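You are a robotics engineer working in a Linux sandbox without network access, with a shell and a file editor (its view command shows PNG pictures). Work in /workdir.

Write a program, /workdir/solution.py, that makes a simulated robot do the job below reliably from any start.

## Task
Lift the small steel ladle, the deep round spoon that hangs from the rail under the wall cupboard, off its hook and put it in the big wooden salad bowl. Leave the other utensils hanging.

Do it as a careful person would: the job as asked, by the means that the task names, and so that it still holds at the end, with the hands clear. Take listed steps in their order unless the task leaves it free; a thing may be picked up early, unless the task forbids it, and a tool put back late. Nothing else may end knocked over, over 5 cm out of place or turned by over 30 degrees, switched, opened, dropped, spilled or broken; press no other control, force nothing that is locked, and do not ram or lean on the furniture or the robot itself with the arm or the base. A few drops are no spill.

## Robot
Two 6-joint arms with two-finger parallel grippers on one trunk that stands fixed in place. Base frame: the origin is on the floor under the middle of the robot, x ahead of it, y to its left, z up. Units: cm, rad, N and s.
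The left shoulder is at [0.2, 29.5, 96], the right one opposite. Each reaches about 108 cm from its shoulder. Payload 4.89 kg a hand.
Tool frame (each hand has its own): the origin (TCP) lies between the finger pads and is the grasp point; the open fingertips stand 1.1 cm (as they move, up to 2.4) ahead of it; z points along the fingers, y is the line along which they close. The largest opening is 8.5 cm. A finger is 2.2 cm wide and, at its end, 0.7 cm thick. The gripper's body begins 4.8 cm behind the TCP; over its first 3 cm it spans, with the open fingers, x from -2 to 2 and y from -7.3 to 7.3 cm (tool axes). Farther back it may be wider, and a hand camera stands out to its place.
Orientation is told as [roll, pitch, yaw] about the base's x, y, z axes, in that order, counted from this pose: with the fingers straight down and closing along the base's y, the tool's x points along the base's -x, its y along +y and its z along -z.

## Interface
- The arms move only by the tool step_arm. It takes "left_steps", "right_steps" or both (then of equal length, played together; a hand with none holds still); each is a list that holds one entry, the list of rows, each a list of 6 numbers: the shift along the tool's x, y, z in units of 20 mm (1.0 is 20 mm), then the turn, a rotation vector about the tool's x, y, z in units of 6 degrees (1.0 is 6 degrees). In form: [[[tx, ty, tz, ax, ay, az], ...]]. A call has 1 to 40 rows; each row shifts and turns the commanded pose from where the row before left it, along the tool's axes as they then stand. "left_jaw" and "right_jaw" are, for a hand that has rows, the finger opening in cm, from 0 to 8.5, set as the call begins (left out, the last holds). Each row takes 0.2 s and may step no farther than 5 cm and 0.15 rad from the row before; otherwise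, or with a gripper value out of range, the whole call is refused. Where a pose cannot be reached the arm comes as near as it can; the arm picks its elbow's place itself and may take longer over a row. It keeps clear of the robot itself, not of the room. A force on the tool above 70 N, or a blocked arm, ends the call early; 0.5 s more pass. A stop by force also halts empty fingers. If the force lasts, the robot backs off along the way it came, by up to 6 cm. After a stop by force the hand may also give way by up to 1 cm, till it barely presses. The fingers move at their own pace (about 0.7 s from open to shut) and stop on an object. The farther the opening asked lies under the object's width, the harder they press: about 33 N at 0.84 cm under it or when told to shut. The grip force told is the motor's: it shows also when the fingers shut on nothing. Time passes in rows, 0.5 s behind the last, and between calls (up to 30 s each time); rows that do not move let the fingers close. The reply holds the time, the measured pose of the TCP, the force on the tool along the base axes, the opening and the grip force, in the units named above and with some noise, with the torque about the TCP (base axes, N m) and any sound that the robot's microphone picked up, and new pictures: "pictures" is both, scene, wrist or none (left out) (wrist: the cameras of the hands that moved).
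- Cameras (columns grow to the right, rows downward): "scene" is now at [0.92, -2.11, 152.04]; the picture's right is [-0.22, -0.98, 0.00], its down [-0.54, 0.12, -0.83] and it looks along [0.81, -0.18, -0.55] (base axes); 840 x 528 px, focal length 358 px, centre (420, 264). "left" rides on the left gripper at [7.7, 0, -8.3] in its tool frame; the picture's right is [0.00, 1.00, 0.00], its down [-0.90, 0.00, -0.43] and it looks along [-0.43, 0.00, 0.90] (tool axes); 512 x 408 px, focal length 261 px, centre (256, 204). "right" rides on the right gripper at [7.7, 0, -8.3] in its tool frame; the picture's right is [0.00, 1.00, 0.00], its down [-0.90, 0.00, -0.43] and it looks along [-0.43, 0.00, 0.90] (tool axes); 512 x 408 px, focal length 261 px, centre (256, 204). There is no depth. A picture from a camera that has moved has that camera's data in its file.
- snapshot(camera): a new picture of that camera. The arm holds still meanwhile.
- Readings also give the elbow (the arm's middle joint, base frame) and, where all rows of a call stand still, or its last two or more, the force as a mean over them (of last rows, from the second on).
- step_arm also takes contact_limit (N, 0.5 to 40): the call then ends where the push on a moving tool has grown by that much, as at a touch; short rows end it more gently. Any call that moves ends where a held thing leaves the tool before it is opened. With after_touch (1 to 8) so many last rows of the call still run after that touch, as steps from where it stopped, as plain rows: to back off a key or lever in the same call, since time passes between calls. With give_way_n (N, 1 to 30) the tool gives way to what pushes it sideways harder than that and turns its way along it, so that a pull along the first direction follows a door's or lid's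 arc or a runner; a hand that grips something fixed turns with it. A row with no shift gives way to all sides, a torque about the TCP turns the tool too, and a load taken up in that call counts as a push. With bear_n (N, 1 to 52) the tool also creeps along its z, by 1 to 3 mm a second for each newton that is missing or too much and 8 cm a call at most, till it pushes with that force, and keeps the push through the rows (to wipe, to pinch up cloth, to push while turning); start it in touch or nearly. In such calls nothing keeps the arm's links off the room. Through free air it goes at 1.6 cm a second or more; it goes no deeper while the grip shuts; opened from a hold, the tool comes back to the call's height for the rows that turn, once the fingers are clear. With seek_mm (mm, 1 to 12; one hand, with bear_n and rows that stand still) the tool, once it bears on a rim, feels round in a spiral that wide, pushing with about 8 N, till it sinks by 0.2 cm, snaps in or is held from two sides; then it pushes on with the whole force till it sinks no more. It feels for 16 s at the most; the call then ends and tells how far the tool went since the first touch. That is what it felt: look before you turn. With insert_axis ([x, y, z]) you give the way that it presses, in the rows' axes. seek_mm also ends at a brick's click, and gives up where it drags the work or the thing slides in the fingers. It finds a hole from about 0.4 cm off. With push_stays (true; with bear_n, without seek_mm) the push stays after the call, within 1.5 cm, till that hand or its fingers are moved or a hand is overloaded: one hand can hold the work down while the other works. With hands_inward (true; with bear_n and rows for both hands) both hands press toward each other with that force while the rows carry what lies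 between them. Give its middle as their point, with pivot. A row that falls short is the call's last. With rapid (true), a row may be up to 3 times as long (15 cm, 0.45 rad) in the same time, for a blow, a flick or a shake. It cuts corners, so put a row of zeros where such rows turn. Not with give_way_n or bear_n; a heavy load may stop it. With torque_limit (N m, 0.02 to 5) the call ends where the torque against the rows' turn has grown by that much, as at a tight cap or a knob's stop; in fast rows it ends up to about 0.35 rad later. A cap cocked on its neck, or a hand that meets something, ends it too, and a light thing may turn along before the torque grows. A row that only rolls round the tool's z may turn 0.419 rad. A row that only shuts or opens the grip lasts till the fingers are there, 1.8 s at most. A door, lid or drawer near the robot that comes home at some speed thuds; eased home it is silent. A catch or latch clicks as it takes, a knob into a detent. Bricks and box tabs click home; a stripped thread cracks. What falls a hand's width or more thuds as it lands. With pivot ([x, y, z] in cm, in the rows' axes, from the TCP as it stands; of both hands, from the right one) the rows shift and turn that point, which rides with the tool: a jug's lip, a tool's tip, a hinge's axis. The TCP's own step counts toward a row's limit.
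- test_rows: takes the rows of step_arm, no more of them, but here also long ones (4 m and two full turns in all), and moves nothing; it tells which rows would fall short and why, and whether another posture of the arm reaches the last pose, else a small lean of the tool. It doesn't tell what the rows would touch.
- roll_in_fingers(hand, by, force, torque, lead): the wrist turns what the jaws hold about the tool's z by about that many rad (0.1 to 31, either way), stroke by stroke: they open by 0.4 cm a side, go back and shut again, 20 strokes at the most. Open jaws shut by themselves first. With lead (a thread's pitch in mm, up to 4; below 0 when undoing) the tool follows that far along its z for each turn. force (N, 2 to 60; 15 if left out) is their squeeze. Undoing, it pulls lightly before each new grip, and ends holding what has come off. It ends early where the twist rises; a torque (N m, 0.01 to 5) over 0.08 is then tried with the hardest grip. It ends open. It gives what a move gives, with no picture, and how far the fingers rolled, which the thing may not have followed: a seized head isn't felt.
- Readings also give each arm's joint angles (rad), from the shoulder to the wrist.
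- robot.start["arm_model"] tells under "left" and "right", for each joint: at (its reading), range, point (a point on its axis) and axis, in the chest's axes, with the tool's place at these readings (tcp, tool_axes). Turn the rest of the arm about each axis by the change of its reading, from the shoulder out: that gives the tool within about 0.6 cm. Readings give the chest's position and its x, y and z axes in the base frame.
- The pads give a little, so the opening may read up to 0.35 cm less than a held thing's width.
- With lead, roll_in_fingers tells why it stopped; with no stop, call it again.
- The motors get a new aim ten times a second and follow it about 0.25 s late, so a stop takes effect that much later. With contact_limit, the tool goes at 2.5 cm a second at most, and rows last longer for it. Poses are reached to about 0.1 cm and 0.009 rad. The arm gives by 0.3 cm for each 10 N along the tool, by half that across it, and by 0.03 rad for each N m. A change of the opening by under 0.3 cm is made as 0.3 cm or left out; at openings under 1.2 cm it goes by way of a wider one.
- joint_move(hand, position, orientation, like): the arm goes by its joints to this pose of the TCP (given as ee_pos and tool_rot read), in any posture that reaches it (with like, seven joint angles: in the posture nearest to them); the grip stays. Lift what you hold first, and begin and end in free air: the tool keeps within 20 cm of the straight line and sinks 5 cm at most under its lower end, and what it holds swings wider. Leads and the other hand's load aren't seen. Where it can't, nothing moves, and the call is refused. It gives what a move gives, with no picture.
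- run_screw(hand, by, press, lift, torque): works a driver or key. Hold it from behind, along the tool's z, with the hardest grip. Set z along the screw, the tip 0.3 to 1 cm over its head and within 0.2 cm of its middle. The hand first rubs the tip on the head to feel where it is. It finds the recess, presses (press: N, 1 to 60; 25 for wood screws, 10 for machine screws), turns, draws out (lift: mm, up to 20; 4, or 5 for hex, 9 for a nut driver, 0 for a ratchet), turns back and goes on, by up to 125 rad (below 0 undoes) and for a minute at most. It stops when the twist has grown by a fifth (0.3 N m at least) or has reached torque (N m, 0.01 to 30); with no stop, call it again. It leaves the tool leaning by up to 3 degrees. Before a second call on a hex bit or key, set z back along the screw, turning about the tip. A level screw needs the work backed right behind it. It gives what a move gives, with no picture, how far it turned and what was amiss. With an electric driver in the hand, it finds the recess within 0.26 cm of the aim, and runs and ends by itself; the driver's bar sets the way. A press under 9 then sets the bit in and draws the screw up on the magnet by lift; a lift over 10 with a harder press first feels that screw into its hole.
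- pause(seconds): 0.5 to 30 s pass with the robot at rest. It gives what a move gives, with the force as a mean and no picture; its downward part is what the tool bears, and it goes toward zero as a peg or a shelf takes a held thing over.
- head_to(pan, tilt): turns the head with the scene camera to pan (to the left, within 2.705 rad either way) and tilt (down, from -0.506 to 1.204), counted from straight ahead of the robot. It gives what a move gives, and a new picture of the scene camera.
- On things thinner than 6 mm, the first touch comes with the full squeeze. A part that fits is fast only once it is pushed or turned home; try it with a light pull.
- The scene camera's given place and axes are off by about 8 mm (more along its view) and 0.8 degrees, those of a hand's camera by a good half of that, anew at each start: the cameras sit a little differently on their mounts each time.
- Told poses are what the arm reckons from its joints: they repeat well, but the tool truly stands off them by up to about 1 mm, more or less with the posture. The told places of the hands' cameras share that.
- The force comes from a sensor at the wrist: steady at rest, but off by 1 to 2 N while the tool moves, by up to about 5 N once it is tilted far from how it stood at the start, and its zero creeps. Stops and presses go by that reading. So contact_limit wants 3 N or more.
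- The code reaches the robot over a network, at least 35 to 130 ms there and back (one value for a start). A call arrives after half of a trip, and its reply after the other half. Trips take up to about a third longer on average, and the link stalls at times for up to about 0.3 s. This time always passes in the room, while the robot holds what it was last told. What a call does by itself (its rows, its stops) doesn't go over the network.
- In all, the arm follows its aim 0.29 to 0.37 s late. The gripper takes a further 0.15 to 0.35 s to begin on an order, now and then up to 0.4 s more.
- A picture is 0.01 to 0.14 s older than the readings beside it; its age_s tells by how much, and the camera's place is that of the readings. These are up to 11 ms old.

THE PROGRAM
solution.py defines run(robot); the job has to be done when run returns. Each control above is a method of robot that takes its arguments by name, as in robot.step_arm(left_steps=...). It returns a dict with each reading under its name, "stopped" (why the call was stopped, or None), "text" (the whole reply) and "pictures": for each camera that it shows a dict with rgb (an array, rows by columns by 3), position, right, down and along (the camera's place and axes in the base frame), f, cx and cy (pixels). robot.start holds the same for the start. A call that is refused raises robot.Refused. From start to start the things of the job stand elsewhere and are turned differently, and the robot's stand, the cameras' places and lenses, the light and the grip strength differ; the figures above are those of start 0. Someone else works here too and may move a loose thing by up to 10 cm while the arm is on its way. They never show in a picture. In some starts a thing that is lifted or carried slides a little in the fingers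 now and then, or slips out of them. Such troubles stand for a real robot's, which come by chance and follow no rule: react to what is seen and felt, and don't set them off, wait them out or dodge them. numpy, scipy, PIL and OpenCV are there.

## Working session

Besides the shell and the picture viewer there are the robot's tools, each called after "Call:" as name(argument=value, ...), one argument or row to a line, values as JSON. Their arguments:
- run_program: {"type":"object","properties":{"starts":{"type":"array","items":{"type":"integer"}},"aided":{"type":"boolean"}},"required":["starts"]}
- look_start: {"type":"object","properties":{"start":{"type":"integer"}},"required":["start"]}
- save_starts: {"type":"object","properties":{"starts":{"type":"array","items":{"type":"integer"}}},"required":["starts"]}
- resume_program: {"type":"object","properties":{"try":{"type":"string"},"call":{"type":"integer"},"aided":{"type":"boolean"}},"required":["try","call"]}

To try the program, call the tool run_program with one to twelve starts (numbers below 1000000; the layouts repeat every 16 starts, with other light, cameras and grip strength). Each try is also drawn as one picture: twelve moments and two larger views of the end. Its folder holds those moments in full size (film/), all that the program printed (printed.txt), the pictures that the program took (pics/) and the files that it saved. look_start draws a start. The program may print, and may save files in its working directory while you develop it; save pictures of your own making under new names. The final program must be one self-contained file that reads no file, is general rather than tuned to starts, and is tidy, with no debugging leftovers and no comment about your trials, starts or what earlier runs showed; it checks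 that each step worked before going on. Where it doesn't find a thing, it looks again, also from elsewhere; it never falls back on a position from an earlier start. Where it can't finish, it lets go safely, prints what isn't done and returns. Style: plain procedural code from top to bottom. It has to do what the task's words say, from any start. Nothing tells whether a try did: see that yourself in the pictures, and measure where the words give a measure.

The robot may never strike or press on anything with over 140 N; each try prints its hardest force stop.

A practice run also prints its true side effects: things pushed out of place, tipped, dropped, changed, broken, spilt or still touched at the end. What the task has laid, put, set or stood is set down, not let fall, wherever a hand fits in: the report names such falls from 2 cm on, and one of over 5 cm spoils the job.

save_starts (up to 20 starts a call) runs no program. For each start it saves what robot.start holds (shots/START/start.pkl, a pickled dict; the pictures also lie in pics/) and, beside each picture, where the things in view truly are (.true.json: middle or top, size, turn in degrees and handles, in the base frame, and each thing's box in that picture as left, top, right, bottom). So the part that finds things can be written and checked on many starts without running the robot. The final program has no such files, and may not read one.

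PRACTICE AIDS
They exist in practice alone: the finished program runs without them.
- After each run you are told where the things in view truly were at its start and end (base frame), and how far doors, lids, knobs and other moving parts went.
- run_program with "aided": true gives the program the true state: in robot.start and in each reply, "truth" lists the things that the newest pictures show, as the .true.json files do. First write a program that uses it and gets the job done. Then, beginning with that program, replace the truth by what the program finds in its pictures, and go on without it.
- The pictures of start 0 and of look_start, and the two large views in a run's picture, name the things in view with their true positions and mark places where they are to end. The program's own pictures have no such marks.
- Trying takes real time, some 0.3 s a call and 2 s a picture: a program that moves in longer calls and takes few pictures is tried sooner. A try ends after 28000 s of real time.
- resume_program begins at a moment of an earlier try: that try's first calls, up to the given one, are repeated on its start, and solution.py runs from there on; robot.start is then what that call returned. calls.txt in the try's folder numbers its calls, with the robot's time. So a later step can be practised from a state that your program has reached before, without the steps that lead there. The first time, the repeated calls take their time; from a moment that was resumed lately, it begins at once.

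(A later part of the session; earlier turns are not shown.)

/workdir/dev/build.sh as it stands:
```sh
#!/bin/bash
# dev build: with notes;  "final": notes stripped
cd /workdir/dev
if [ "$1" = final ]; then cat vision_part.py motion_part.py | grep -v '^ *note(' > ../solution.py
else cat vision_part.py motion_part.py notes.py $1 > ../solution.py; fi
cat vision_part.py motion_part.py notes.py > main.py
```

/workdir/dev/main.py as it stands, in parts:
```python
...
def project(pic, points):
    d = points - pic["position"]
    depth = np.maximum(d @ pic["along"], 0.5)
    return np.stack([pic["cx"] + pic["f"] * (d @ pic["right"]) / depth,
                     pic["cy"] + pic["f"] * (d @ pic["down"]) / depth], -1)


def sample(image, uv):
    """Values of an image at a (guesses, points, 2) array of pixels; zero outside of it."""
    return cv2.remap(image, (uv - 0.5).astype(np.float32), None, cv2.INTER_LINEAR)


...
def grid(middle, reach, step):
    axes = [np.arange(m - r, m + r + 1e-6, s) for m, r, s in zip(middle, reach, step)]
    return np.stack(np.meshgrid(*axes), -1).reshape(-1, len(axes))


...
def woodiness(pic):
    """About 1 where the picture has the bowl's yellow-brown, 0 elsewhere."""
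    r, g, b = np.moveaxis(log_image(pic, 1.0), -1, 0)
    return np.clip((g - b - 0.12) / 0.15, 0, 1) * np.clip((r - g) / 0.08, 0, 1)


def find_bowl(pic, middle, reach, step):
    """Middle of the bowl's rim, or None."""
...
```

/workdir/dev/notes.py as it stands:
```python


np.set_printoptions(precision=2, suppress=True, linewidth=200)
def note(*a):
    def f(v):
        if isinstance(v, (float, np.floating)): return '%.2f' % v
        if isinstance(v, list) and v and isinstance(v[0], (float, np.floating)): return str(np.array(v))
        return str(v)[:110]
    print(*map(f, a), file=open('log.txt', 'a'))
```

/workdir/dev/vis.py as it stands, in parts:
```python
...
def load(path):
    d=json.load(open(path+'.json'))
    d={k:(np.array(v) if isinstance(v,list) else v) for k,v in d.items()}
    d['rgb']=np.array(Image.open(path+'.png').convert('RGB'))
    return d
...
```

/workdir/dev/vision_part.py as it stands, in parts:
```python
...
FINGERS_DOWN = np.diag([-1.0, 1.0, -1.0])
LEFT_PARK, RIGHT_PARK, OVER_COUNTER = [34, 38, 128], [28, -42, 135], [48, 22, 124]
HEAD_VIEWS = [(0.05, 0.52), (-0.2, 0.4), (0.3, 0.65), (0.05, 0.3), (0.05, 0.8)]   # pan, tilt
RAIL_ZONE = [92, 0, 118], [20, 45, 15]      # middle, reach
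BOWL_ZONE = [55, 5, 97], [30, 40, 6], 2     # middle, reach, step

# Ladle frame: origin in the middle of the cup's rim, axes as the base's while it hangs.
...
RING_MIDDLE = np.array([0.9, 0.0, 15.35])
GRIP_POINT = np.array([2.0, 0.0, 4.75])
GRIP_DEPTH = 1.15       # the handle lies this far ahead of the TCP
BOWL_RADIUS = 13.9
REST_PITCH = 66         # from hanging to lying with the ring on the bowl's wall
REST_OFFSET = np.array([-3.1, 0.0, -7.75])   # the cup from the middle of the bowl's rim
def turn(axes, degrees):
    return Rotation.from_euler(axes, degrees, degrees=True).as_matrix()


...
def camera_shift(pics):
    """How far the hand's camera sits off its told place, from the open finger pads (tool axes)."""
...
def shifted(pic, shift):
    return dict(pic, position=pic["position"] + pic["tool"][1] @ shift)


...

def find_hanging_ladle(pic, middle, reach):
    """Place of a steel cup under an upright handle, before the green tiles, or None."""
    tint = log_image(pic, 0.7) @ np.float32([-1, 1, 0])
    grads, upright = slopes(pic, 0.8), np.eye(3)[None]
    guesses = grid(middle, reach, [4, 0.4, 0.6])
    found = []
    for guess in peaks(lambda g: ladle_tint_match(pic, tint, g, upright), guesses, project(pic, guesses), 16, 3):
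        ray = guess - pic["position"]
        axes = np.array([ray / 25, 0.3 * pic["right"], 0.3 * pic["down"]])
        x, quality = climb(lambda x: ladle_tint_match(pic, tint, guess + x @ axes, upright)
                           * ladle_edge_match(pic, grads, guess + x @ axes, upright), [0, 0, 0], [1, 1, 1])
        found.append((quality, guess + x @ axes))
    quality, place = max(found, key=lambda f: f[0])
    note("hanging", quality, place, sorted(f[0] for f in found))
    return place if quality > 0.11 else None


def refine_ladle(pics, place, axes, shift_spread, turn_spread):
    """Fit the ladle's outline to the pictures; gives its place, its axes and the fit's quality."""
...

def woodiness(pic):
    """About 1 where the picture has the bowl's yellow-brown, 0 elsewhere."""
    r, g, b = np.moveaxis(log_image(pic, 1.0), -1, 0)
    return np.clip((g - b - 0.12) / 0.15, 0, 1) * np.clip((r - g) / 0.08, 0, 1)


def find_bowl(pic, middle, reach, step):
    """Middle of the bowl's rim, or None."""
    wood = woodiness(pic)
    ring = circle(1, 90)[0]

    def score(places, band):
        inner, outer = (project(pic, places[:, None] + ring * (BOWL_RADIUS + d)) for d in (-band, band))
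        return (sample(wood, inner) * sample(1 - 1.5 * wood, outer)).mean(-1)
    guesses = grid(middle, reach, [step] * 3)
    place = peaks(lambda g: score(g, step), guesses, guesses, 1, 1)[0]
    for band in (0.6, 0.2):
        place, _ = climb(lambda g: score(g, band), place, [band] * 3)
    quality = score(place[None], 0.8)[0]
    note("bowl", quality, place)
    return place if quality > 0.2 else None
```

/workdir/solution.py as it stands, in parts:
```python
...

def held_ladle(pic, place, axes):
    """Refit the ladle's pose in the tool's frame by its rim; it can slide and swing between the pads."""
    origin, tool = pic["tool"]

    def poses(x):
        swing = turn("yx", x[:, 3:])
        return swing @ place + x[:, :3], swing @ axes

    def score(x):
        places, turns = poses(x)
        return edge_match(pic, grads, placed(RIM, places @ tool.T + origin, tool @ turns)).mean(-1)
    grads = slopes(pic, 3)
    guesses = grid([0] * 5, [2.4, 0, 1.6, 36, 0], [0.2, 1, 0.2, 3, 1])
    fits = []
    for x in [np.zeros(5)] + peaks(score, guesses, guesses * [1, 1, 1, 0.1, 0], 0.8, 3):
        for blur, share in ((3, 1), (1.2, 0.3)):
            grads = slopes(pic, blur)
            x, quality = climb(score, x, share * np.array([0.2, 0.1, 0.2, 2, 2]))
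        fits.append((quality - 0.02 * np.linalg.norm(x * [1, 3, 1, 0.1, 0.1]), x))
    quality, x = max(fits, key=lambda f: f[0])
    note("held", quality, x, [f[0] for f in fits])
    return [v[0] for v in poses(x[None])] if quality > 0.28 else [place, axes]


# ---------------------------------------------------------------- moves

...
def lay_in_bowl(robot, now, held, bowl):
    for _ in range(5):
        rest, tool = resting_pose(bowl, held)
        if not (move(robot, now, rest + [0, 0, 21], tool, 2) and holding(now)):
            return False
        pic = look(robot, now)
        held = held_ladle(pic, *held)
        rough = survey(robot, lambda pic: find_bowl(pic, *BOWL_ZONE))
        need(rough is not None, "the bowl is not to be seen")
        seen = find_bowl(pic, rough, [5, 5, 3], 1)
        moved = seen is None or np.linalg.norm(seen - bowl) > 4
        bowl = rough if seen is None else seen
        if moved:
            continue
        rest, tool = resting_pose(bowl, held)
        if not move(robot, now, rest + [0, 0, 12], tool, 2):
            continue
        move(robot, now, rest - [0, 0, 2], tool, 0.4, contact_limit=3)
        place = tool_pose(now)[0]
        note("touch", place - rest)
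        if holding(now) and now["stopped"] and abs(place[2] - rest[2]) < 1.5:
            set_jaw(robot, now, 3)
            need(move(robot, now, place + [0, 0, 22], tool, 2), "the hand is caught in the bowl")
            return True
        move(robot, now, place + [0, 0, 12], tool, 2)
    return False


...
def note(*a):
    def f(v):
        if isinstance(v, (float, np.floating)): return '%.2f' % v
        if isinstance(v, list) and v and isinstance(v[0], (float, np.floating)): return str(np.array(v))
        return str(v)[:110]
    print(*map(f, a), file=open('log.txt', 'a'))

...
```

View /workdir/dev/z.png

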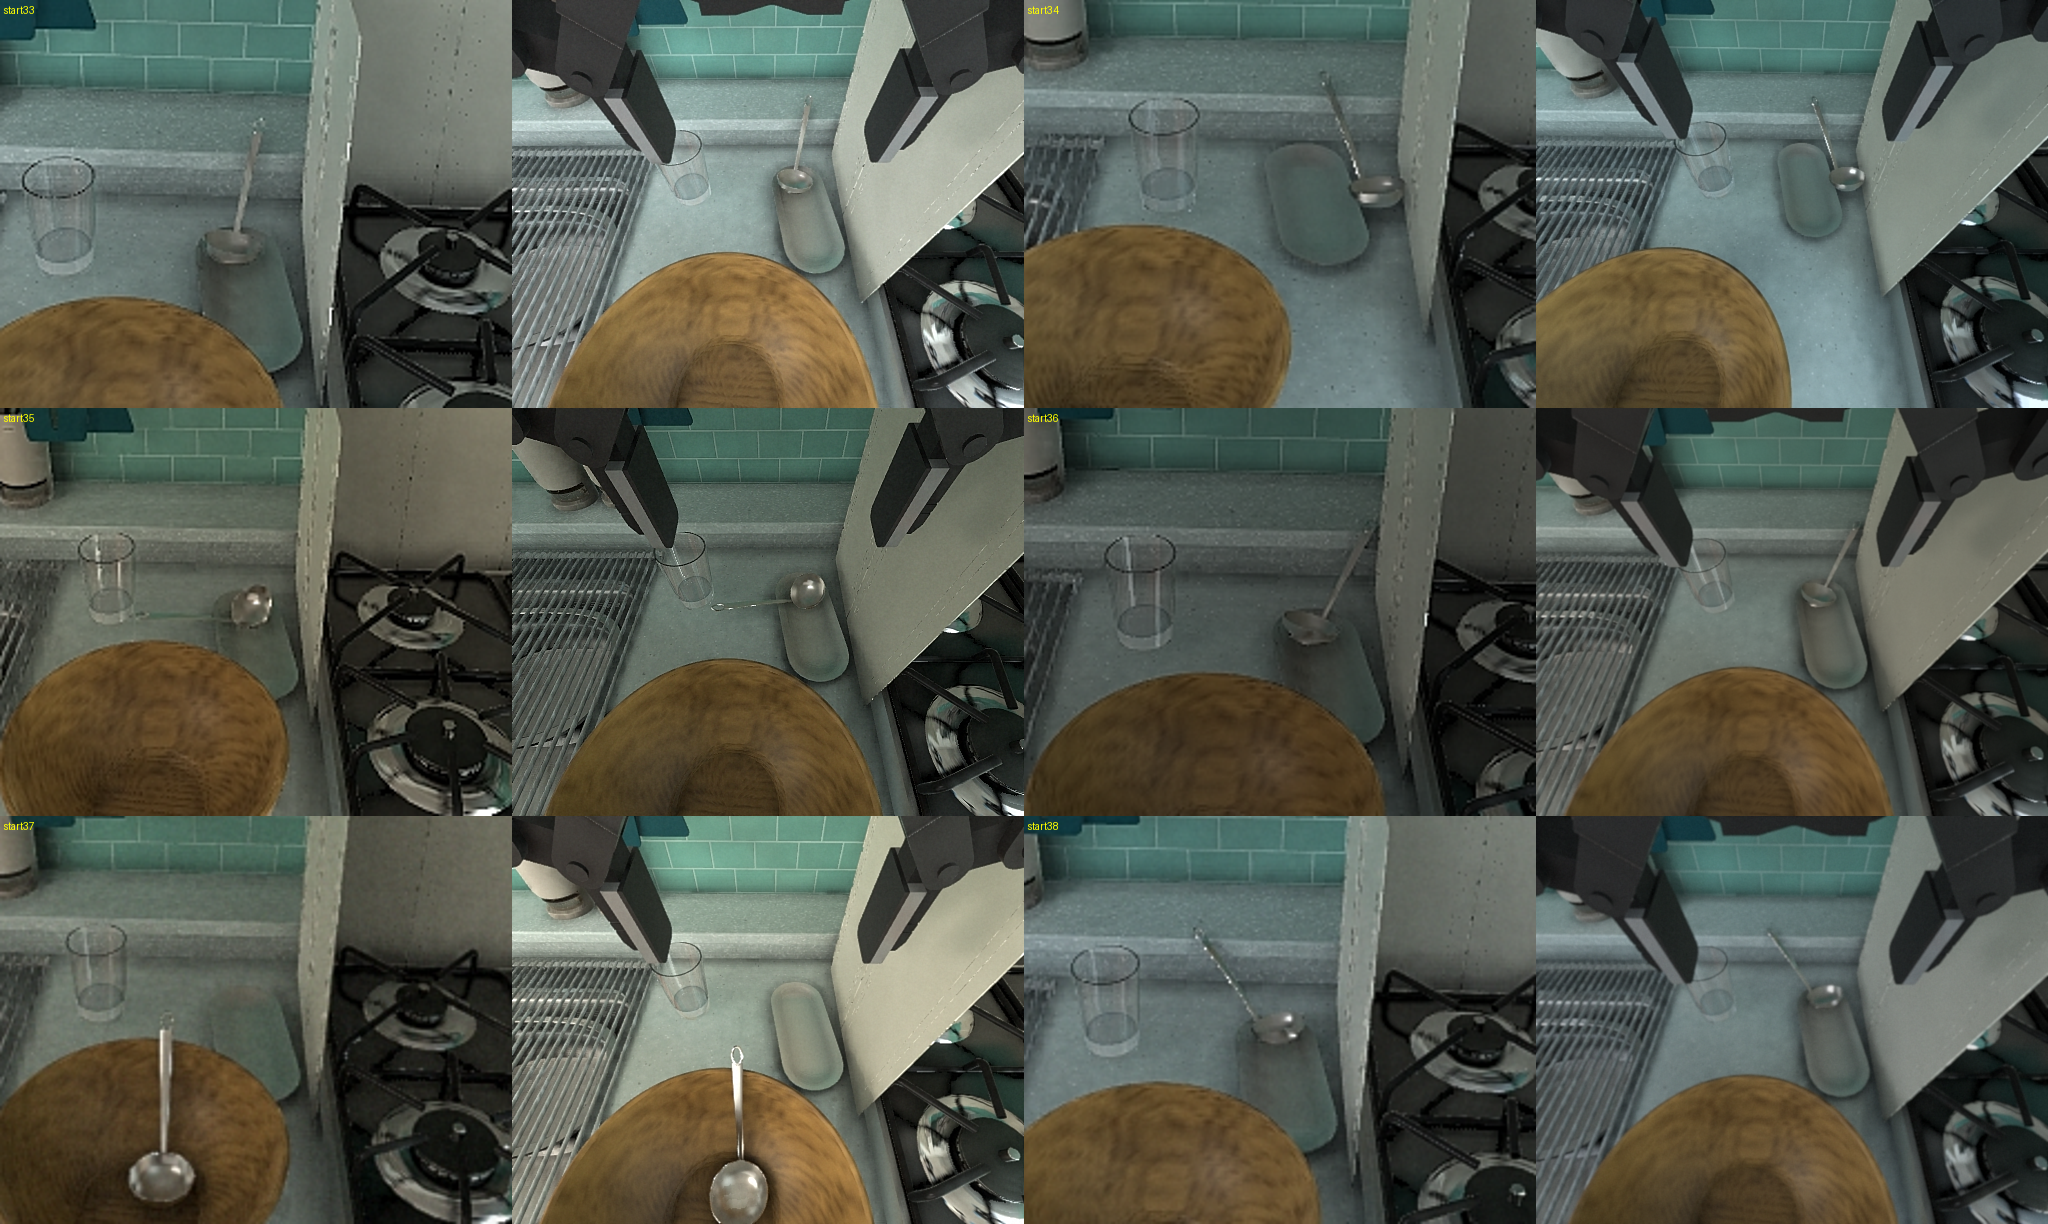

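View /workdir/dev/z2.png

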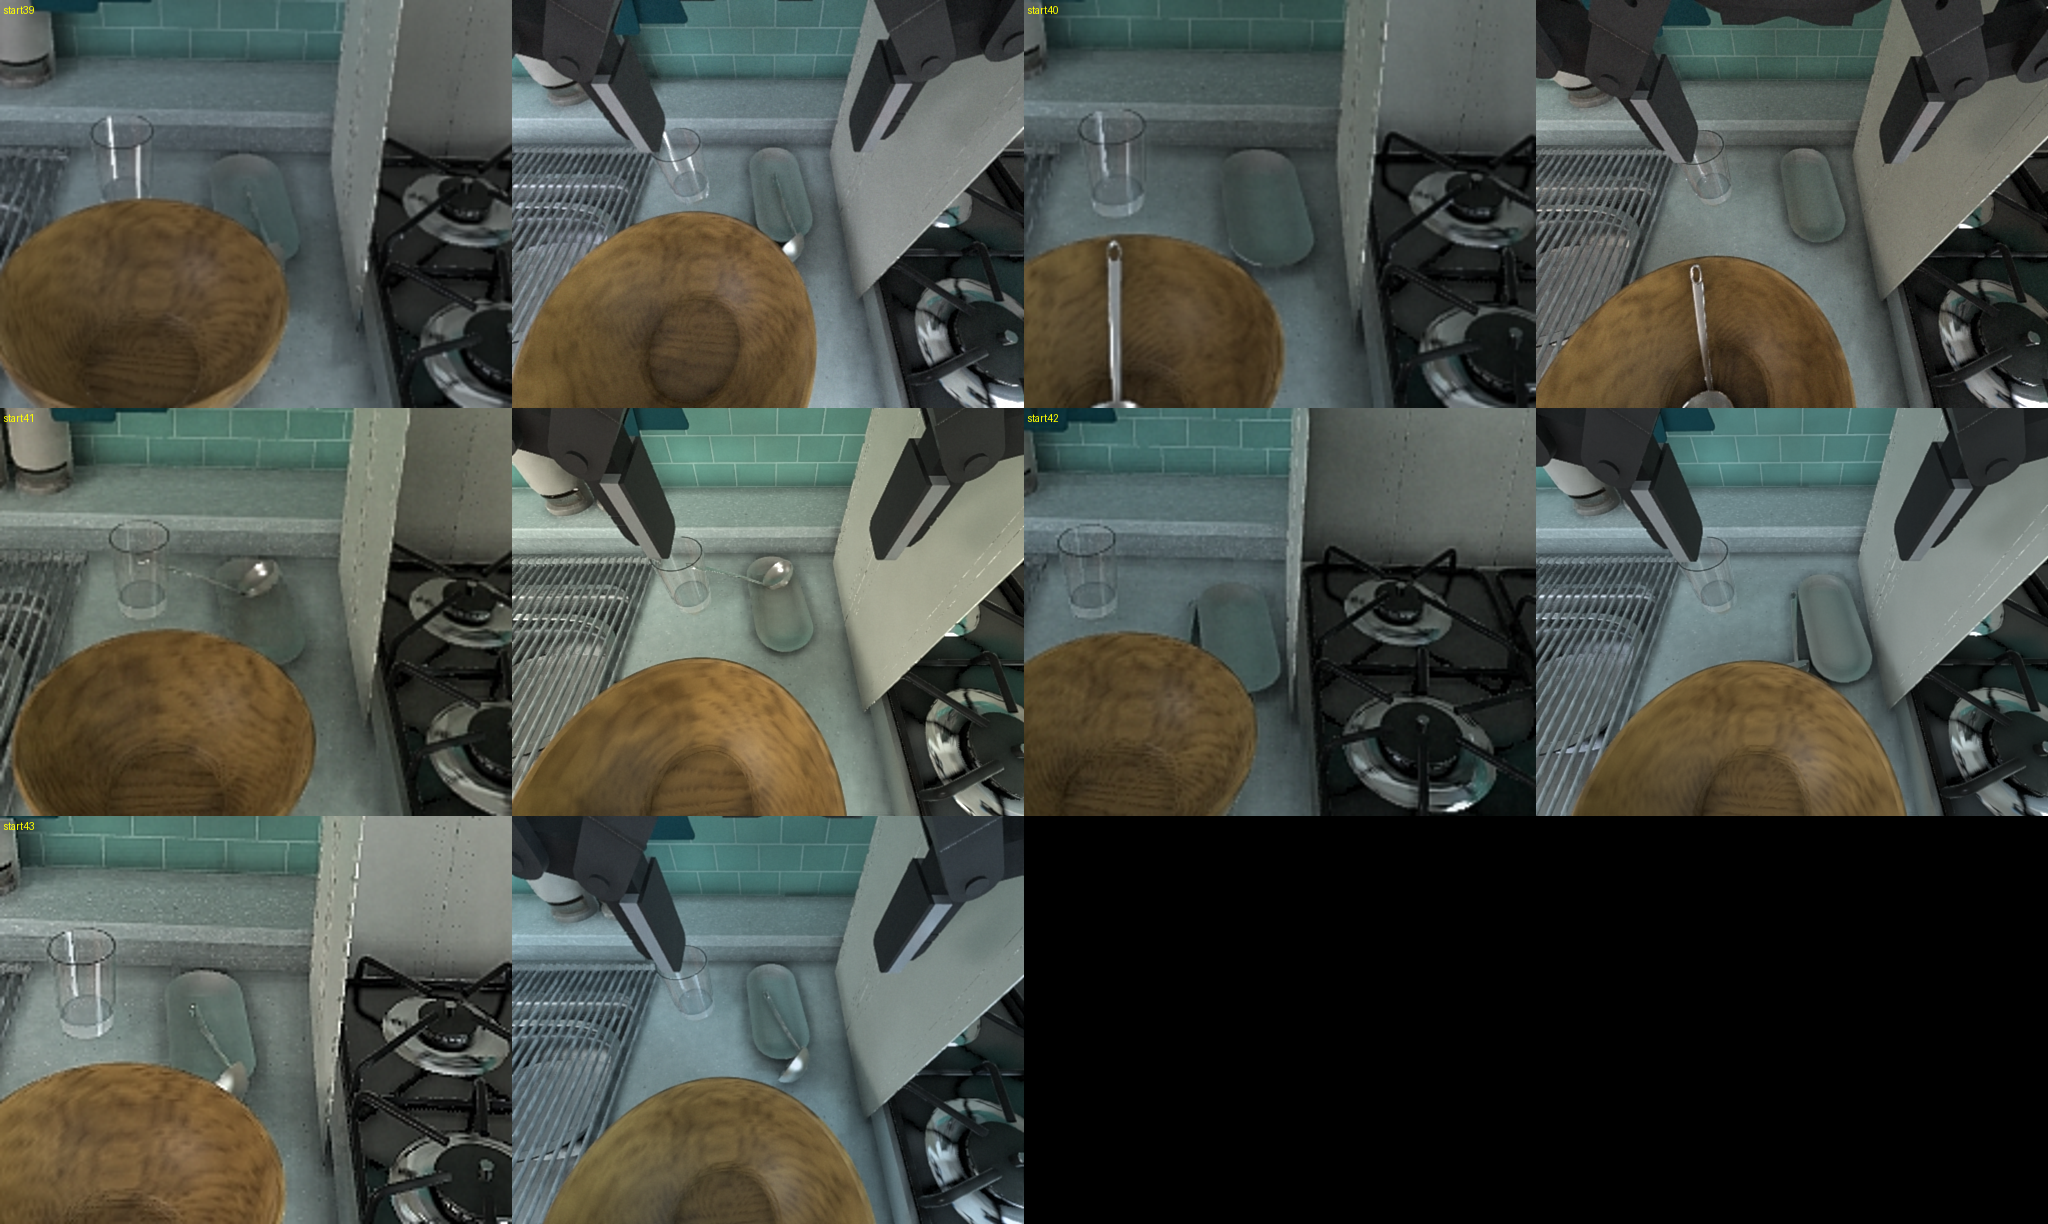

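```bash
cd /workdir/dev; cat > t4.py <<'E'
from vis import *
import main as M, glob, pickle
N=[]
M.note=lambda *a:N.append(a)
def share(c):
    b=M.find_bowl(c,*M.BOWL_ZONE)
    if b is None: return -1,-1
    g=M.grid([0,0,0],[13,13,0],[.25,.25,1]); g=g[np.linalg.norm(g,axis=1)<12.8]
    w=M.sample(M.woodiness(c),M.project(c,(b+g)[None]))
    return round(float((w<0.3).mean()),3),round(float(N[-1][1]),2)
for d in sorted(glob.glob('../runs/009_*')+glob.glob('../runs/010_*')):
    sc=sorted(glob.glob(d+'/pics/*scene.png'))
    print(d[8:],share(load(sc[1][:-4])),share(load(sc[-1][:-4])))
for f in sorted(glob.glob('../runs/011_*/drop.pkl')):
    D=pickle.load(open(f,'rb')); print(f[8:-9],share(D['after']),[share(v) for v in D['views'][:1]])
E
./build.sh; python3 t4.py
```

```text
009_start14 (0.0, 1.0) (0.052, 1.0)
009_start15 (0.0, 0.92) (0.053, 0.92)
009_start17 (0.0, 0.96) (0.047, 0.96)
009_start19 (0.0, 0.83) (0.038, 0.83)
009_start20 (0.0, 0.9) (0.053, 0.91)
009_start21 (0.0, 0.84) (0.048, 0.83)
009_start22 (0.0, 0.98) (0.049, 0.99)
009_start23 (0.0, 0.8) (0.053, 0.81)
009_start24 (0.0, 0.83) (0.047, 0.82)
009_start25 (0.0, 0.82) (0.043, 0.82)
009_start26 (0.0, 0.9) (0.054, 0.89)
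009_start27 (0.0, 0.84) (0.061, 0.84)
010_start100 (0.0, 0.87) (0.059, 0.87)
010_start1001 (0.0, 0.81) (0.047, 0.81)
010_start10010 (0.0, 0.79) (0.037, 0.79)
010_start2002 (0.0, 0.78) (0.061, 0.78)
010_start3003 (0.0, 0.83) (0.049, 0.83)
010_start4 (0.0, 0.88) (0.034, 0.88)
010_start4004 (0.0, 0.89) (0.052, 0.89)
010_start5005 (0.0, 1.0) (0.052, 1.0)
010_start6006 (0.0, 0.96) (0.038, 0.96)
010_start7007 (0.0, 0.97) (0.043, 0.97)
010_start8008 (0.0, 0.83) (0.049, 0.83)
010_start9009 (0.0, 0.9) (0.041, 0.91)
011_start33 (0.0, 1.0) [(0.0, 0.91)]
011_start34 (0.0, 0.79) [(0.0, 0.94)]
011_start35 (0.0, 0.94) [(0.0, 0.88)]
011_start36 (0.0, 0.88) [(0.0, 0.84)]
011_start37 (0.062, 0.81) [(0.047, 0.86)]
011_start38 (0.0, 0.92) [(0.0, 0.86)]
011_start39 (0.0, 0.83) [(0.001, 0.96)]
011_start40 (0.083, 0.81) [(0.064, 0.87)]
011_start41 (0.0, 0.82) [(0.0, 0.87)]
011_start42 (0.0, 0.89) [(0.0, 0.9)]
011_start43 (0.0, 0.85) [(0.0, 0.86)]
```

```bash
cd /workdir/dev; python3 - <<'E'
v=open('vision_part.py').read()
m=open('motion_part.py').read()

# ---- vision part
v=v.replace('''HEAD_VIEWS = [(0.05, 0.52), (-0.2, 0.4), (0.3, 0.65), (0.05, 0.3), (0.05, 0.8)]   # pan, tilt
RAIL_ZONE = [92, 0, 118], [20, 45, 15]      # middle, reach
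BOWL_ZONE = [55, 5, 97], [30, 40, 6], 2     # middle, reach, step
''','''HEAD_VIEWS = [(0.05, 0.52), (-0.25, 0.4), (0.35, 0.7)]           # pan, tilt
RAIL_VIEWS = [([52, 14, 122], -90), ([50, 24, 120], -80)]        # place and pitch of the hand
COUNTER_VIEWS = [([45, 12, 126], 0), ([45, 28, 126], 0)]
''')
v=v.replace('def find_hanging_ladle(pic, middle, reach):','def find_hanging_ladle(pic, middle=(92, 0, 118), reach=(20, 45, 15)):')
v=v.replace('def find_bowl(pic, middle, reach, step):','def find_bowl(pic, middle=(55, 5, 97), reach=(30, 40, 6), step=2, least=0.5):')
v=v.replace('''    return place if quality > 0.2 else None
''','''    return place if quality > least else None


def bowl_is_filled(pic):
    """Whether something that isn't wood shows inside the bowl; None where the bowl isn't seen."""
    bowl = find_bowl(pic)
    if bowl is None:
        return None
    inside = grid([0, 0, 0], [BOWL_RADIUS, BOWL_RADIUS, 0], [0.25] * 3)
    inside = inside[np.linalg.norm(inside, axis=1) < BOWL_RADIUS - 1.1]
    share = sample(np.float32(woodiness(pic) < 0.3), project(pic, bowl + inside[None])).mean()
    note("filled", share * 100)
    return share > 0.015
''')
a=m.index('def held_ladle'); b=m.index('# ---------------------------------------------------------------- moves')
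v=v.replace('def woodiness', m[a:b]+'def woodiness')
open('vision_part.py','w').write(v)
E
cat > motion_part.py <<'E'
# ---------------------------------------------------------------- moves

def need(condition, trouble):
    if not condition:
        raise RuntimeError(trouble)


def aim(pitch, yaw=0):
    """Tool axes: pitch 0 is fingers down, -90 is fingers ahead with the camera below."""
    return turn("yz", [pitch, yaw]) @ FINGERS_DOWN


def tool_pose(now, hand="left"):
    axes = Rotation.from_euler("xyz", now[hand + "_tool_rot"]).as_matrix() @ FINGERS_DOWN
    return np.array(now[hand + "_ee_pos"]), axes


def rows_between(start, end, stride):
    shift = (end[0] - start[0]) @ start[1]
    swing = Rotation.from_matrix(start[1].T @ end[1]).as_rotvec()
    n = int(max(np.linalg.norm(shift) / stride, np.linalg.norm(swing) / 0.12)) + 1
    return [np.r_[Rotation.from_rotvec(-swing * i / n).apply(shift) / n / 2, np.degrees(swing) / n / 6].tolist()
            for i in range(n)]


def move(robot, now, place, axes, stride=3.0, hand="left", **options):
    """Go straight to a pose and keep the readings in now; tells whether the hand got there."""
    rows = rows_between(tool_pose(now, hand), (np.array(place), axes), stride)
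    for i in range(0, len(rows), 40):
        now.update(robot.step_arm(**{hand + "_steps": [rows[i:i + 40]]}, **options))
        note("move", hand, np.array(place), tool_pose(now, hand)[0], now[hand + "_contact_force"], now[hand + "_width"], now[hand + "_gripper_force"], now["stopped"])
        if now["stopped"]:
            return False
    return np.linalg.norm(tool_pose(now, hand)[0] - place) < 0.8


def travel(robot, now, place, axes, stride=3.0, **options):
    """A move through free air, which has to arrive."""
    need(move(robot, now, place, axes, stride, **options), f"the arm didn't get to {np.round(place)}")


def set_jaw(robot, now, opening):
    now.update(robot.step_arm(left_steps=[[[0] * 6] * 3], left_jaw=opening))
    note("jaw", opening, now["left_width"], now["left_gripper_force"], now["stopped"])


def holding(now):
    return 0.25 < now["left_width"] < 1.5


def look(robot, now):
    """A picture of the left hand's camera, with the hand at rest."""
    now.update(robot.step_arm(left_steps=[[[0] * 6]], pictures="wrist"))
    return shifted(dict(now["pictures"]["left"], tool=tool_pose(now)), now["camera_shift"])


def withdraw(robot, now):
    """Take the hand out from under the cupboard, or up out of the bowl, and park it."""
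    (x, y, z), tool = tool_pose(now)
    if tool[0, 2] > 0.9:
        travel(robot, now, [min(x, 62), y, min(z, 121)], tool, 2)
        travel(robot, now, OVER_COUNTER, aim(-40))
    elif z < 112:
        travel(robot, now, [x, y, 113], tool, 2)
    travel(robot, now, LEFT_PARK, FINGERS_DOWN, left_jaw=8.5)


def survey(robot, now, find, hand_views=()):
    """Look for a thing with the head in several directions, then with the hand from other places."""
    for pan, tilt in HEAD_VIEWS:
        found = find(robot.head_to(pan=pan, tilt=tilt)["pictures"]["scene"])
        if found is not None:
            return found
    for place, pitch in hand_views:
        travel(robot, now, place, aim(pitch))
        found = find(look(robot, now))
        withdraw(robot, now)
        if found is not None:
            return found
    return None


# ---------------------------------------------------------------- the job

def measure_ladle(robot, now, rough):
    """Close in on the hanging ladle with open fingers; gives the pictures and its pose, or None."""
    travel(robot, now, OVER_COUNTER, aim(-40))
    for offset in ([-28, 3, -1], [-32, 7, -4], [-25, 5, 0]):
        travel(robot, now, rough + GRIP_POINT + offset, aim(-90))
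        pics = [look(robot, now)]
        place = find_hanging_ladle(pics[0], rough, [12, 7, 7])
        if place is not None:
            break
    else:
        return None
    travel(robot, now, place + GRIP_POINT + [-15, 1, 0], aim(-90))
    pics.append(look(robot, now))
    shift = camera_shift(pics)
    now["camera_shift"] = now["camera_shift"] + shift
    pics = [shifted(pic, shift) for pic in pics]
    place = find_hanging_ladle(pics[1], place, [4, 3, 3])
    if place is None:
        return None
    place, axes, quality = refine_ladle(pics, place, np.eye(3), [0.8, 0.2, 0.3], [1, 1, 3])
    return (pics, place, axes) if quality > 0.2 else None


def squarest_grip(robot, now, point):
    """Tool axes as square to the handle as the arm's reach allows: askew, the thin handle rolls over."""
    for yaw in range(0, -11, -1):
        tool = aim(-90, yaw)
        farthest = point - GRIP_DEPTH * tool[:, 2] + [0.5, 0, 0.55]
        if "every row is in reach" in robot.test_rows(left_steps=[rows_between(tool_pose(now), (farthest, tool), 4)]):
            break
    note("yaw", yaw)
    return tool


def grip_ladle(robot, now, pics, place, axes):
    """Pinch the handle by its edges; gives the ladle's pose in the tool's frame, or None."""
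    tool = squarest_grip(robot, now, place + axes @ GRIP_POINT)
    set_jaw(robot, now, 4)
    travel(robot, now, place + axes @ GRIP_POINT - [7, 0, 0], tool, 2)
    place, axes, quality = refine_ladle(pics + [look(robot, now)], place, axes, [0.3, 0.1, 0.1], [1, 1, 2])
    grip = place + axes @ GRIP_POINT - GRIP_DEPTH * tool[:, 2]
    if quality < 0.2 or not move(robot, now, grip, tool, 0.5, contact_limit=6):
        return None
    set_jaw(robot, now, 0)
    if 0.6 < now["left_width"] < 1.1:
        return tool.T @ (place - grip), tool.T
    set_jaw(robot, now, 4)
    return None


def unhook(robot, now, held):
    """Lead the ring over the hook's prong and back from the rail; if it catches, hang it back."""
    grip, tool = tool_pose(now)
    way = grip + np.array([[0, 0, 0], [0, 0, 0.55], [-2.1, 0, 2.3], [-5, 0, 2.3]])
    for i in range(1, len(way)):
        if not move(robot, now, way[i], tool, 0.3, contact_limit=8):
            break
    else:
        after = held_ladle(look(robot, now), *held)
        ring_lag = tool[0] @ (after[0] - held[0] + (after[1] - held[1]) @ RING_MIDDLE)
        note("lag", ring_lag)
        if holding(now) and ring_lag < 2:
            move(robot, now, grip + [-10, -0.5, -3], tool, 1.5)
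            move(robot, now, grip + [-24, 0, -4], tool, 2)
            return after
    if holding(now):
        for place in way[i - 1::-1]:
            move(robot, now, place, tool, 0.3, contact_limit=8)
    set_jaw(robot, now, 4)
    return None


def resting_pose(bowl, held):
    """The tool's pose at which the held ladle lies in the bowl."""
    tool = turn("y", REST_PITCH) @ held[1].T
    return bowl + REST_OFFSET - tool @ held[0], tool


def lay_in_bowl(robot, now, held, bowl):
    """Lower the ladle till it touches the bowl's floor and let go. Bowl and grip are measured anew each time."""
    for _ in range(6):
        rest, tool = resting_pose(bowl, held)
        arrived = holding(now) and move(robot, now, rest + [0, 0, 21], tool, 2)
        if not holding(now):
            return
        need(arrived, "the way to the bowl is blocked")
        pic = look(robot, now)
        held = held_ladle(pic, *held)
        rough = survey(robot, now, find_bowl)
        expected, bowl = bowl, bowl if rough is None else rough
        seen = find_bowl(pic, bowl, [5, 5, 3], 1, 0.12)
        bowl = bowl if seen is None else seen
        if (rough is None and seen is None) or np.linalg.norm(bowl - expected) > 4:
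            continue
        rest, tool = resting_pose(bowl, held)
        if move(robot, now, rest + [0, 0, 12], tool, 2):
            move(robot, now, rest - [0, 0, 2.5], tool, 0.4, contact_limit=3)
        place = tool_pose(now)[0]
        note("touch", place - rest)
        if holding(now) and now["stopped"] and place[2] - rest[2] < 1.5:
            set_jaw(robot, now, 3)
            return
        move(robot, now, [*place[:2], rest[2] + 14], tool, 2)
    need(not holding(now), "the ladle couldn't be lowered onto the bowl's floor")


def give_up(robot, now):
    """Set the ladle down where it is, if it is held, and clear the hand."""
    place, tool = tool_pose(now)
    if holding(now):
        move(robot, now, [*place[:2], 85], tool, 0.4, contact_limit=4)
        set_jaw(robot, now, 3)
    withdraw(robot, now)


def do_job(robot, now):
    travel(robot, now, RIGHT_PARK, FINGERS_DOWN, hand="right")
    withdraw(robot, now)
    for _ in range(4):
        bowl = survey(robot, now, find_bowl, COUNTER_VIEWS)
        need(bowl is not None, "the bowl isn't to be seen")
        rough = survey(robot, now, find_hanging_ladle, RAIL_VIEWS)
        need(rough is not None, "the ladle is neither on its hook nor in the bowl")
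        measured = measure_ladle(robot, now, rough)
        held = measured and grip_ladle(robot, now, *measured)
        held = held and unhook(robot, now, held)
        if held:
            lay_in_bowl(robot, now, held, bowl)
            set_jaw(robot, now, 3)
        withdraw(robot, now)
        if survey(robot, now, bowl_is_filled, COUNTER_VIEWS):
            return
    raise RuntimeError("the ladle couldn't be taken off its hook")


def run(robot):
    now = dict(robot.start, camera_shift=np.zeros(3))
    try:
        do_job(robot, now)
        print("Done: the ladle lies in the bowl.")
    except (RuntimeError, robot.Refused) as trouble:
        print(f"Not done: the ladle isn't laid in the bowl ({trouble}).")
        try:
            give_up(robot, now)
        except (RuntimeError, robot.Refused) as trouble:
            print(f"Not done: the hand isn't parked ({trouble}).")
E
python3 - <<'E'
m=open('/workdir/dev/motion_part.py').read()
m=m.replace('''            set_jaw(robot, now, 3)
            return
        move(robot, now, [*place[:2]''','''            return
        move(robot, now, [*place[:2]''').replace("touches the bowl's floor and let go. Bowl and grip are measured anew each time.","touches the bowl's floor; bowl and grip are measured anew for each go.")
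open('/workdir/dev/motion_part.py','w').write(m)
E
./build.sh; python3 -c "import main"; wc -l ../solution.py
```

```text
487 ../solution.py
```

Call:
run_program(
  starts=[32,48,64,50,66,82,80,45,46,47],
)

```text
start 32: the program ran to its end; ended at 62 s after 40 calls; force stops 0; side effects: none; picture: runs/012_start32/film.png
truly, at the start (base frame, cm): small ladle middle [97.5, -4.8, 122.6], turned -90.0 degrees; wooden salad bowl middle [54.6, 4.0, 91.5], turned -90.0 degrees
truly, at the end (base frame, cm): small ladle middle [57.2, 3.9, 91.6], turned -87.0 degrees; wooden salad bowl middle [54.6, 4.0, 91.5], turned -90.0 degrees
truly, parts that move: paper towel box door turns from 0 (shut) to 100 (open) degrees: 0 at the start, 0 to 0 on the way, 0 at the end; first screen leaf turns from 0 (shut) to 165 (open) degrees: 0 at the start, 0 to 0 on the way, 0 at the end; second screen leaf turns from 0 (shut) to 85 (open) degrees: 0 at the start, 0 to 0 on the way, 0 at the end; silicone tipped tongs arm turns from 0 (shut) to 12 (open) degrees: -0 at the start, -0 to -0 on the way, -0 at the end; third screen leaf turns from 0 (shut) to 165 (open) degrees: -0 at the start, -0 to -0 on the way, -0 at the end; ninth rack link turns from 0 (shut) to 85 (open) degrees: -0 at the start, -0 to -0 on the way, -0 at the end; eighth rack link turns from 0 (shut) to 85 (open) degrees: -0 at the start, -0 to -0 on the way, -0 at the end; seventh rack link turns from 0 (shut) to 85 (open) degrees: 0 at the start, 0 to 0 on the way, 0 at the end
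Done: the ladle lies in the bowl.

start 48: the program ran to its end; ended at 62 s after 37 calls; force stops 0; side effects: none; picture: runs/012_start48/film.png
truly, at the start (base frame, cm): small ladle middle [97.5, -4.8, 122.6], turned -90.0 degrees; wooden salad bowl middle [54.6, 4.0, 91.5], turned -90.0 degrees
truly, at the end (base frame, cm): small ladle middle [57.3, 4.2, 91.7], turned -88.0 degrees; wooden salad bowl middle [54.6, 4.0, 91.5], turned -90.0 degrees
truly, parts that move: paper towel box door turns from 0 (shut) to 100 (open) degrees: 0 at the start, 0 to 0 on the way, 0 at the end; first screen leaf turns from 0 (shut) to 165 (open) degrees: 0 at the start, 0 to 0 on the way, 0 at the end; second screen leaf turns from 0 (shut) to 85 (open) degrees: 0 at the start, 0 to 0 on the way, 0 at the end; silicone tipped tongs arm turns from 0 (shut) to 12 (open) degrees: -0 at the start, -0 to -0 on the way, -0 at the end; third screen leaf turns from 0 (shut) to 165 (open) degrees: -0 at the start, -0 to -0 on the way, -0 at the end; ninth rack link turns from 0 (shut) to 85 (open) degrees: -0 at the start, -0 to -0 on the way, -0 at the end; eighth rack link turns from 0 (shut) to 85 (open) degrees: -0 at the start, -0 to -0 on the way, -0 at the end; seventh rack link turns from 0 (shut) to 85 (open) degrees: 0 at the start, 0 to 0 on the way, 0 at the end
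Done: the ladle lies in the bowl.

start 64: the program ran to its end; ended at 62 s after 39 calls; force stops 0; side effects: none; picture: runs/012_start64/film.png
truly, at the start (base frame, cm): small ladle middle [97.5, -4.8, 122.6], turned -90.0 degrees; wooden salad bowl middle [54.6, 4.0, 91.5], turned -90.0 degrees
truly, at the end (base frame, cm): small ladle middle [57.3, 3.6, 91.7], turned -87.0 degrees; wooden salad bowl middle [54.6, 4.0, 91.5], turned -90.0 degrees
truly, parts that move: paper towel box door turns from 0 (shut) to 100 (open) degrees: 0 at the start, 0 to 0 on the way, 0 at the end; first screen leaf turns from 0 (shut) to 165 (open) degrees: 0 at the start, 0 to 0 on the way, 0 at the end; second screen leaf turns from 0 (shut) to 85 (open) degrees: 0 at the start, 0 to 0 on the way, 0 at the end; silicone tipped tongs arm turns from 0 (shut) to 12 (open) degrees: -0 at the start, -0 to -0 on the way, -0 at the end; third screen leaf turns from 0 (shut) to 165 (open) degrees: -0 at the start, -0 to -0 on the way, -0 at the end; ninth rack link turns from 0 (shut) to 85 (open) degrees: -0 at the start, -0 to -0 on the way, -0 at the end; eighth rack link turns from 0 (shut) to 85 (open) degrees: -0 at the start, -0 to -0 on the way, -0 at the end; seventh rack link turns from 0 (shut) to 85 (open) degrees: 0 at the start, 0 to 0 on the way, 0 at the end
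Done: the ladle lies in the bowl.

start 50: the program ran to its end; ended at 66 s after 38 calls; force stops 0; side effects: none; picture: runs/012_start50/film.png
truly, at the start (base frame, cm): small ladle middle [97.5, -4.8, 122.6], turned -90.0 degrees; wooden salad bowl middle [56.2, 12.9, 91.5], turned -87.0 degrees
truly, at the end (base frame, cm): small ladle middle [58.4, 12.0, 91.4], turned -87.0 degrees; wooden salad bowl middle [56.2, 12.9, 91.5], turned -87.0 degrees
truly, parts that move: paper towel box door turns from 0 (shut) to 100 (open) degrees: 0 at the start, 0 to 0 on the way, 0 at the end; first screen leaf turns from 0 (shut) to 165 (open) degrees: 0 at the start, 0 to 0 on the way, 0 at the end; second screen leaf turns from 0 (shut) to 85 (open) degrees: 0 at the start, 0 to 0 on the way, 0 at the end; silicone tipped tongs arm turns from 0 (shut) to 12 (open) degrees: -0 at the start, -0 to -0 on the way, -0 at the end; third screen leaf turns from 0 (shut) to 165 (open) degrees: -0 at the start, -0 to -0 on the way, -0 at the end; ninth rack link turns from 0 (shut) to 85 (open) degrees: -0 at the start, -0 to -0 on the way, -0 at the end; eighth rack link turns from 0 (shut) to 85 (open) degrees: -0 at the start, -0 to -0 on the way, -0 at the end; seventh rack link turns from 0 (shut) to 85 (open) degrees: 0 at the start, 0 to 0 on the way, 0 at the end
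Done: the ladle lies in the bowl.

start 66: the program ran to its end; ended at 64 s after 38 calls; force stops 0; side effects: none; picture: runs/012_start66/film.png
truly, at the start (base frame, cm): small ladle middle [97.5, -4.8, 122.6], turned -90.0 degrees; wooden salad bowl middle [56.2, 12.9, 91.5], turned -87.0 degrees
truly, at the end (base frame, cm): small ladle middle [59.0, 12.4, 91.7], turned -87.0 degrees; wooden salad bowl middle [56.2, 12.9, 91.5], turned -87.0 degrees
truly, parts that move: paper towel box door turns from 0 (shut) to 100 (open) degrees: 0 at the start, 0 to 0 on the way, 0 at the end; first screen leaf turns from 0 (shut) to 165 (open) degrees: 0 at the start, 0 to 0 on the way, 0 at the end; second screen leaf turns from 0 (shut) to 85 (open) degrees: 0 at the start, 0 to 0 on the way, 0 at the end; silicone tipped tongs arm turns from 0 (shut) to 12 (open) degrees: -0 at the start, -0 to -0 on the way, -0 at the end; third screen leaf turns from 0 (shut) to 165 (open) degrees: -0 at the start, -0 to -0 on the way, -0 at the end; ninth rack link turns from 0 (shut) to 85 (open) degrees: -0 at the start, -0 to -0 on the way, -0 at the end; eighth rack link turns from 0 (shut) to 85 (open) degrees: -0 at the start, -0 to -0 on the way, -0 at the end; seventh rack link turns from 0 (shut) to 85 (open) degrees: 0 at the start, 0 to 0 on the way, 0 at the end
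Done: the ladle lies in the bowl.

start 82: the program ran to its end; ended at 66 s after 38 calls; force stops 0; side effects: none; picture: runs/012_start82/film.png
truly, at the start (base frame, cm): small ladle middle [97.5, -4.8, 122.6], turned -90.0 degrees; wooden salad bowl middle [56.2, 12.9, 91.5], turned -87.0 degrees
truly, at the end (base frame, cm): small ladle middle [59.1, 13.0, 91.8], turned -89.0 degrees; wooden salad bowl middle [56.2, 12.9, 91.5], turned -87.0 degrees
truly, parts that move: paper towel box door turns from 0 (shut) to 100 (open) degrees: 0 at the start, 0 to 0 on the way, 0 at the end; first screen leaf turns from 0 (shut) to 165 (open) degrees: 0 at the start, 0 to 0 on the way, 0 at the end; second screen leaf turns from 0 (shut) to 85 (open) degrees: 0 at the start, 0 to 0 on the way, 0 at the end; silicone tipped tongs arm turns from 0 (shut) to 12 (open) degrees: -0 at the start, -0 to -0 on the way, -0 at the end; third screen leaf turns from 0 (shut) to 165 (open) degrees: -0 at the start, -0 to -0 on the way, -0 at the end; ninth rack link turns from 0 (shut) to 85 (open) degrees: -0 at the start, -0 to -0 on the way, -0 at the end; eighth rack link turns from 0 (shut) to 85 (open) degrees: -0 at the start, -0 to -0 on the way, -0 at the end; seventh rack link turns from 0 (shut) to 85 (open) degrees: 0 at the start, 0 to 0 on the way, 0 at the end
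Done: the ladle lies in the bowl.

start 80: the program ran to its end; ended at 63 s after 38 calls; force stops 0; side effects: none; picture: runs/012_start80/film.png
truly, at the start (base frame, cm): small ladle middle [97.5, -4.8, 122.6], turned -90.0 degrees; wooden salad bowl middle [54.6, 4.0, 91.5], turned -90.0 degrees
truly, at the end (base frame, cm): small ladle middle [57.2, 3.8, 91.6], turned -87.0 degrees; wooden salad bowl middle [54.6, 4.0, 91.5], turned -90.0 degrees
truly, parts that move: paper towel box door turns from 0 (shut) to 100 (open) degrees: 0 at the start, 0 to 0 on the way, 0 at the end; first screen leaf turns from 0 (shut) to 165 (open) degrees: 0 at the start, 0 to 0 on the way, 0 at the end; second screen leaf turns from 0 (shut) to 85 (open) degrees: 0 at the start, 0 to 0 on the way, 0 at the end; silicone tipped tongs arm turns from 0 (shut) to 12 (open) degrees: -0 at the start, -0 to -0 on the way, -0 at the end; third screen leaf turns from 0 (shut) to 165 (open) degrees: -0 at the start, -0 to -0 on the way, -0 at the end; ninth rack link turns from 0 (shut) to 85 (open) degrees: -0 at the start, -0 to -0 on the way, -0 at the end; eighth rack link turns from 0 (shut) to 85 (open) degrees: -0 at the start, -0 to -0 on the way, -0 at the end; seventh rack link turns from 0 (shut) to 85 (open) degrees: 0 at the start, 0 to 0 on the way, 0 at the end
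Done: the ladle lies in the bowl.

start 45: the program ran to its end; ended at 66 s after 30 calls; force stops 0; side effects: none; picture: runs/012_start45/film.png
truly, at the start (base frame, cm): small ladle middle [87.5, -4.8, 122.6], turned -90.0 degrees; wooden salad bowl middle [45.0, 2.8, 91.5], turned -177.0 degrees; paper towel box door middle [72.6, 6.9, 134.3], turned to 0.0 degrees (shut 0.0, open 100.0); first screen leaf middle [65.4, -14.0, 105.5], turned to 0.0 degrees (shut 0.0, open 165.0); paper towel middle [76.7, 6.5, 129.7], its own corners [[78.7, 14.0, 127.7], [78.4, -1.0, 127.7], [73.4, -1.0, 130.1], [73.4, 14.0, 130.1]], 74% lying open
truly, at the end (base frame, cm): small ladle middle [47.9, 3.0, 91.8], turned -90.0 degrees; wooden salad bowl middle [45.0, 2.8, 91.5], turned -177.0 degrees
truly, parts that move: paper towel box door turns from 0 (shut) to 100 (open) degrees: 0 at the start, 0 to 0 on the way, 0 at the end; first screen leaf turns from 0 (shut) to 165 (open) degrees: 0 at the start, 0 to 0 on the way, 0 at the end; ninth rack link turns from 0 (shut) to 85 (open) degrees: -0 at the start, -0 to -0 on the way, -0 at the end; eighth rack link turns from 0 (shut) to 85 (open) degrees: -0 at the start, -0 to -0 on the way, -0 at the end; seventh rack link turns from 0 (shut) to 85 (open) degrees: 0 at the start, 0 to 0 on the way, 0 at the end; sixth rack link turns from 0 (shut) to 85 (open) degrees: -0 at the start, -0 to -0 on the way, -0 at the end; fifth rack link turns from 0 (shut) to 85 (open) degrees: -0 at the start, -0 to -0 on the way, -0 at the end; silicone tipped tongs arm turns from 0 (shut) to 12 (open) degrees: -0 at the start, -0 to -0 on the way, -0 at the end
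Done: the ladle lies in the bowl.

start 46: the program ran to its end; ended at 64 s after 30 calls; force stops 0; side effects: none; picture: runs/012_start46/film.png
truly, at the start (base frame, cm): small ladle middle [87.5, 0.2, 122.6], turned -90.0 degrees; wooden salad bowl middle [44.7, 9.0, 91.5], turned -90.0 degrees; paper towel box door middle [72.6, 11.9, 134.3], turned to 0.0 degrees (shut 0.0, open 100.0); first screen leaf middle [65.4, -9.0, 105.5], turned to 0.0 degrees (shut 0.0, open 165.0); paper towel middle [76.7, 11.5, 129.7], its own corners [[78.7, 19.0, 127.7], [78.4, 4.0, 127.7], [73.4, 4.0, 130.1], [73.4, 19.0, 130.1]], 74% lying open
truly, at the end (base frame, cm): small ladle middle [47.5, 9.1, 91.7], turned -90.0 degrees; wooden salad bowl middle [44.7, 9.0, 91.5], turned -90.0 degrees
truly, parts that move: paper towel box door turns from 0 (shut) to 100 (open) degrees: 0 at the start, 0 to 0 on the way, 0 at the end; first screen leaf turns from 0 (shut) to 165 (open) degrees: 0 at the start, 0 to 0 on the way, 0 at the end; ninth rack link turns from 0 (shut) to 85 (open) degrees: -0 at the start, -0 to -0 on the way, -0 at the end; eighth rack link turns from 0 (shut) to 85 (open) degrees: -0 at the start, -0 to -0 on the way, -0 at the end; silicone tipped tongs arm turns from 0 (shut) to 12 (open) degrees: -0 at the start, -0 to -0 on the way, -0 at the end; seventh rack link turns from 0 (shut) to 85 (open) degrees: 0 at the start, 0 to 0 on the way, 0 at the end; sixth rack link turns from 0 (shut) to 85 (open) degrees: -0 at the start, -0 to -0 on the way, -0 at the end; second screen leaf turns from 0 (shut) to 85 (open) degrees: 0 at the start, 0 to 0 on the way, 0 at the end
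Done: the ladle lies in the bowl.

start 47: the program ran to its end; ended at 61 s after 30 calls; force stops 0; side effects: none; picture: runs/012_start47/film.png
truly, at the start (base frame, cm): small ladle middle [87.5, 0.2, 122.6], turned -90.0 degrees; wooden salad bowl middle [47.0, 6.6, 91.5], turned -5.0 degrees; paper towel box door middle [72.6, 12.0, 134.3], turned to 0.0 degrees (shut 0.0, open 100.0); first screen leaf middle [65.4, -9.0, 105.5], turned to 0.0 degrees (shut 0.0, open 165.0); paper towel middle [76.7, 11.5, 129.7], its own corners [[78.7, 19.0, 127.7], [78.4, 4.0, 127.7], [73.4, 4.0, 130.1], [73.4, 19.0, 130.1]], 74% lying open
truly, at the end (base frame, cm): small ladle middle [49.8, 6.6, 91.8], turned -93.0 degrees; wooden salad bowl middle [47.0, 6.6, 91.5], turned -6.0 degrees
truly, parts that move: paper towel box door turns from 0 (shut) to 100 (open) degrees: 0 at the start, 0 to 0 on the way, 0 at the end; first screen leaf turns from 0 (shut) to 165 (open) degrees: 0 at the start, 0 to 0 on the way, 0 at the end; ninth rack link turns from 0 (shut) to 85 (open) degrees: -0 at the start, -0 to -0 on the way, -0 at the end; eighth rack link turns from 0 (shut) to 85 (open) degrees: -0 at the start, -0 to -0 on the way, -0 at the end; silicone tipped tongs arm turns from 0 (shut) to 12 (open) degrees: -0 at the start, -0 to -0 on the way, -0 at the end; seventh rack link turns from 0 (shut) to 85 (open) degrees: 0 at the start, 0 to 0 on the way, 0 at the end; sixth rack link turns from 0 (shut) to 85 (open) degrees: -0 at the start, -0 to -0 on the way, -0 at the end; second screen leaf turns from 0 (shut) to 85 (open) degrees: 0 at the start, 0 to 0 on the way, 0 at the end
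Done: the ladle lies in the bowl.
```

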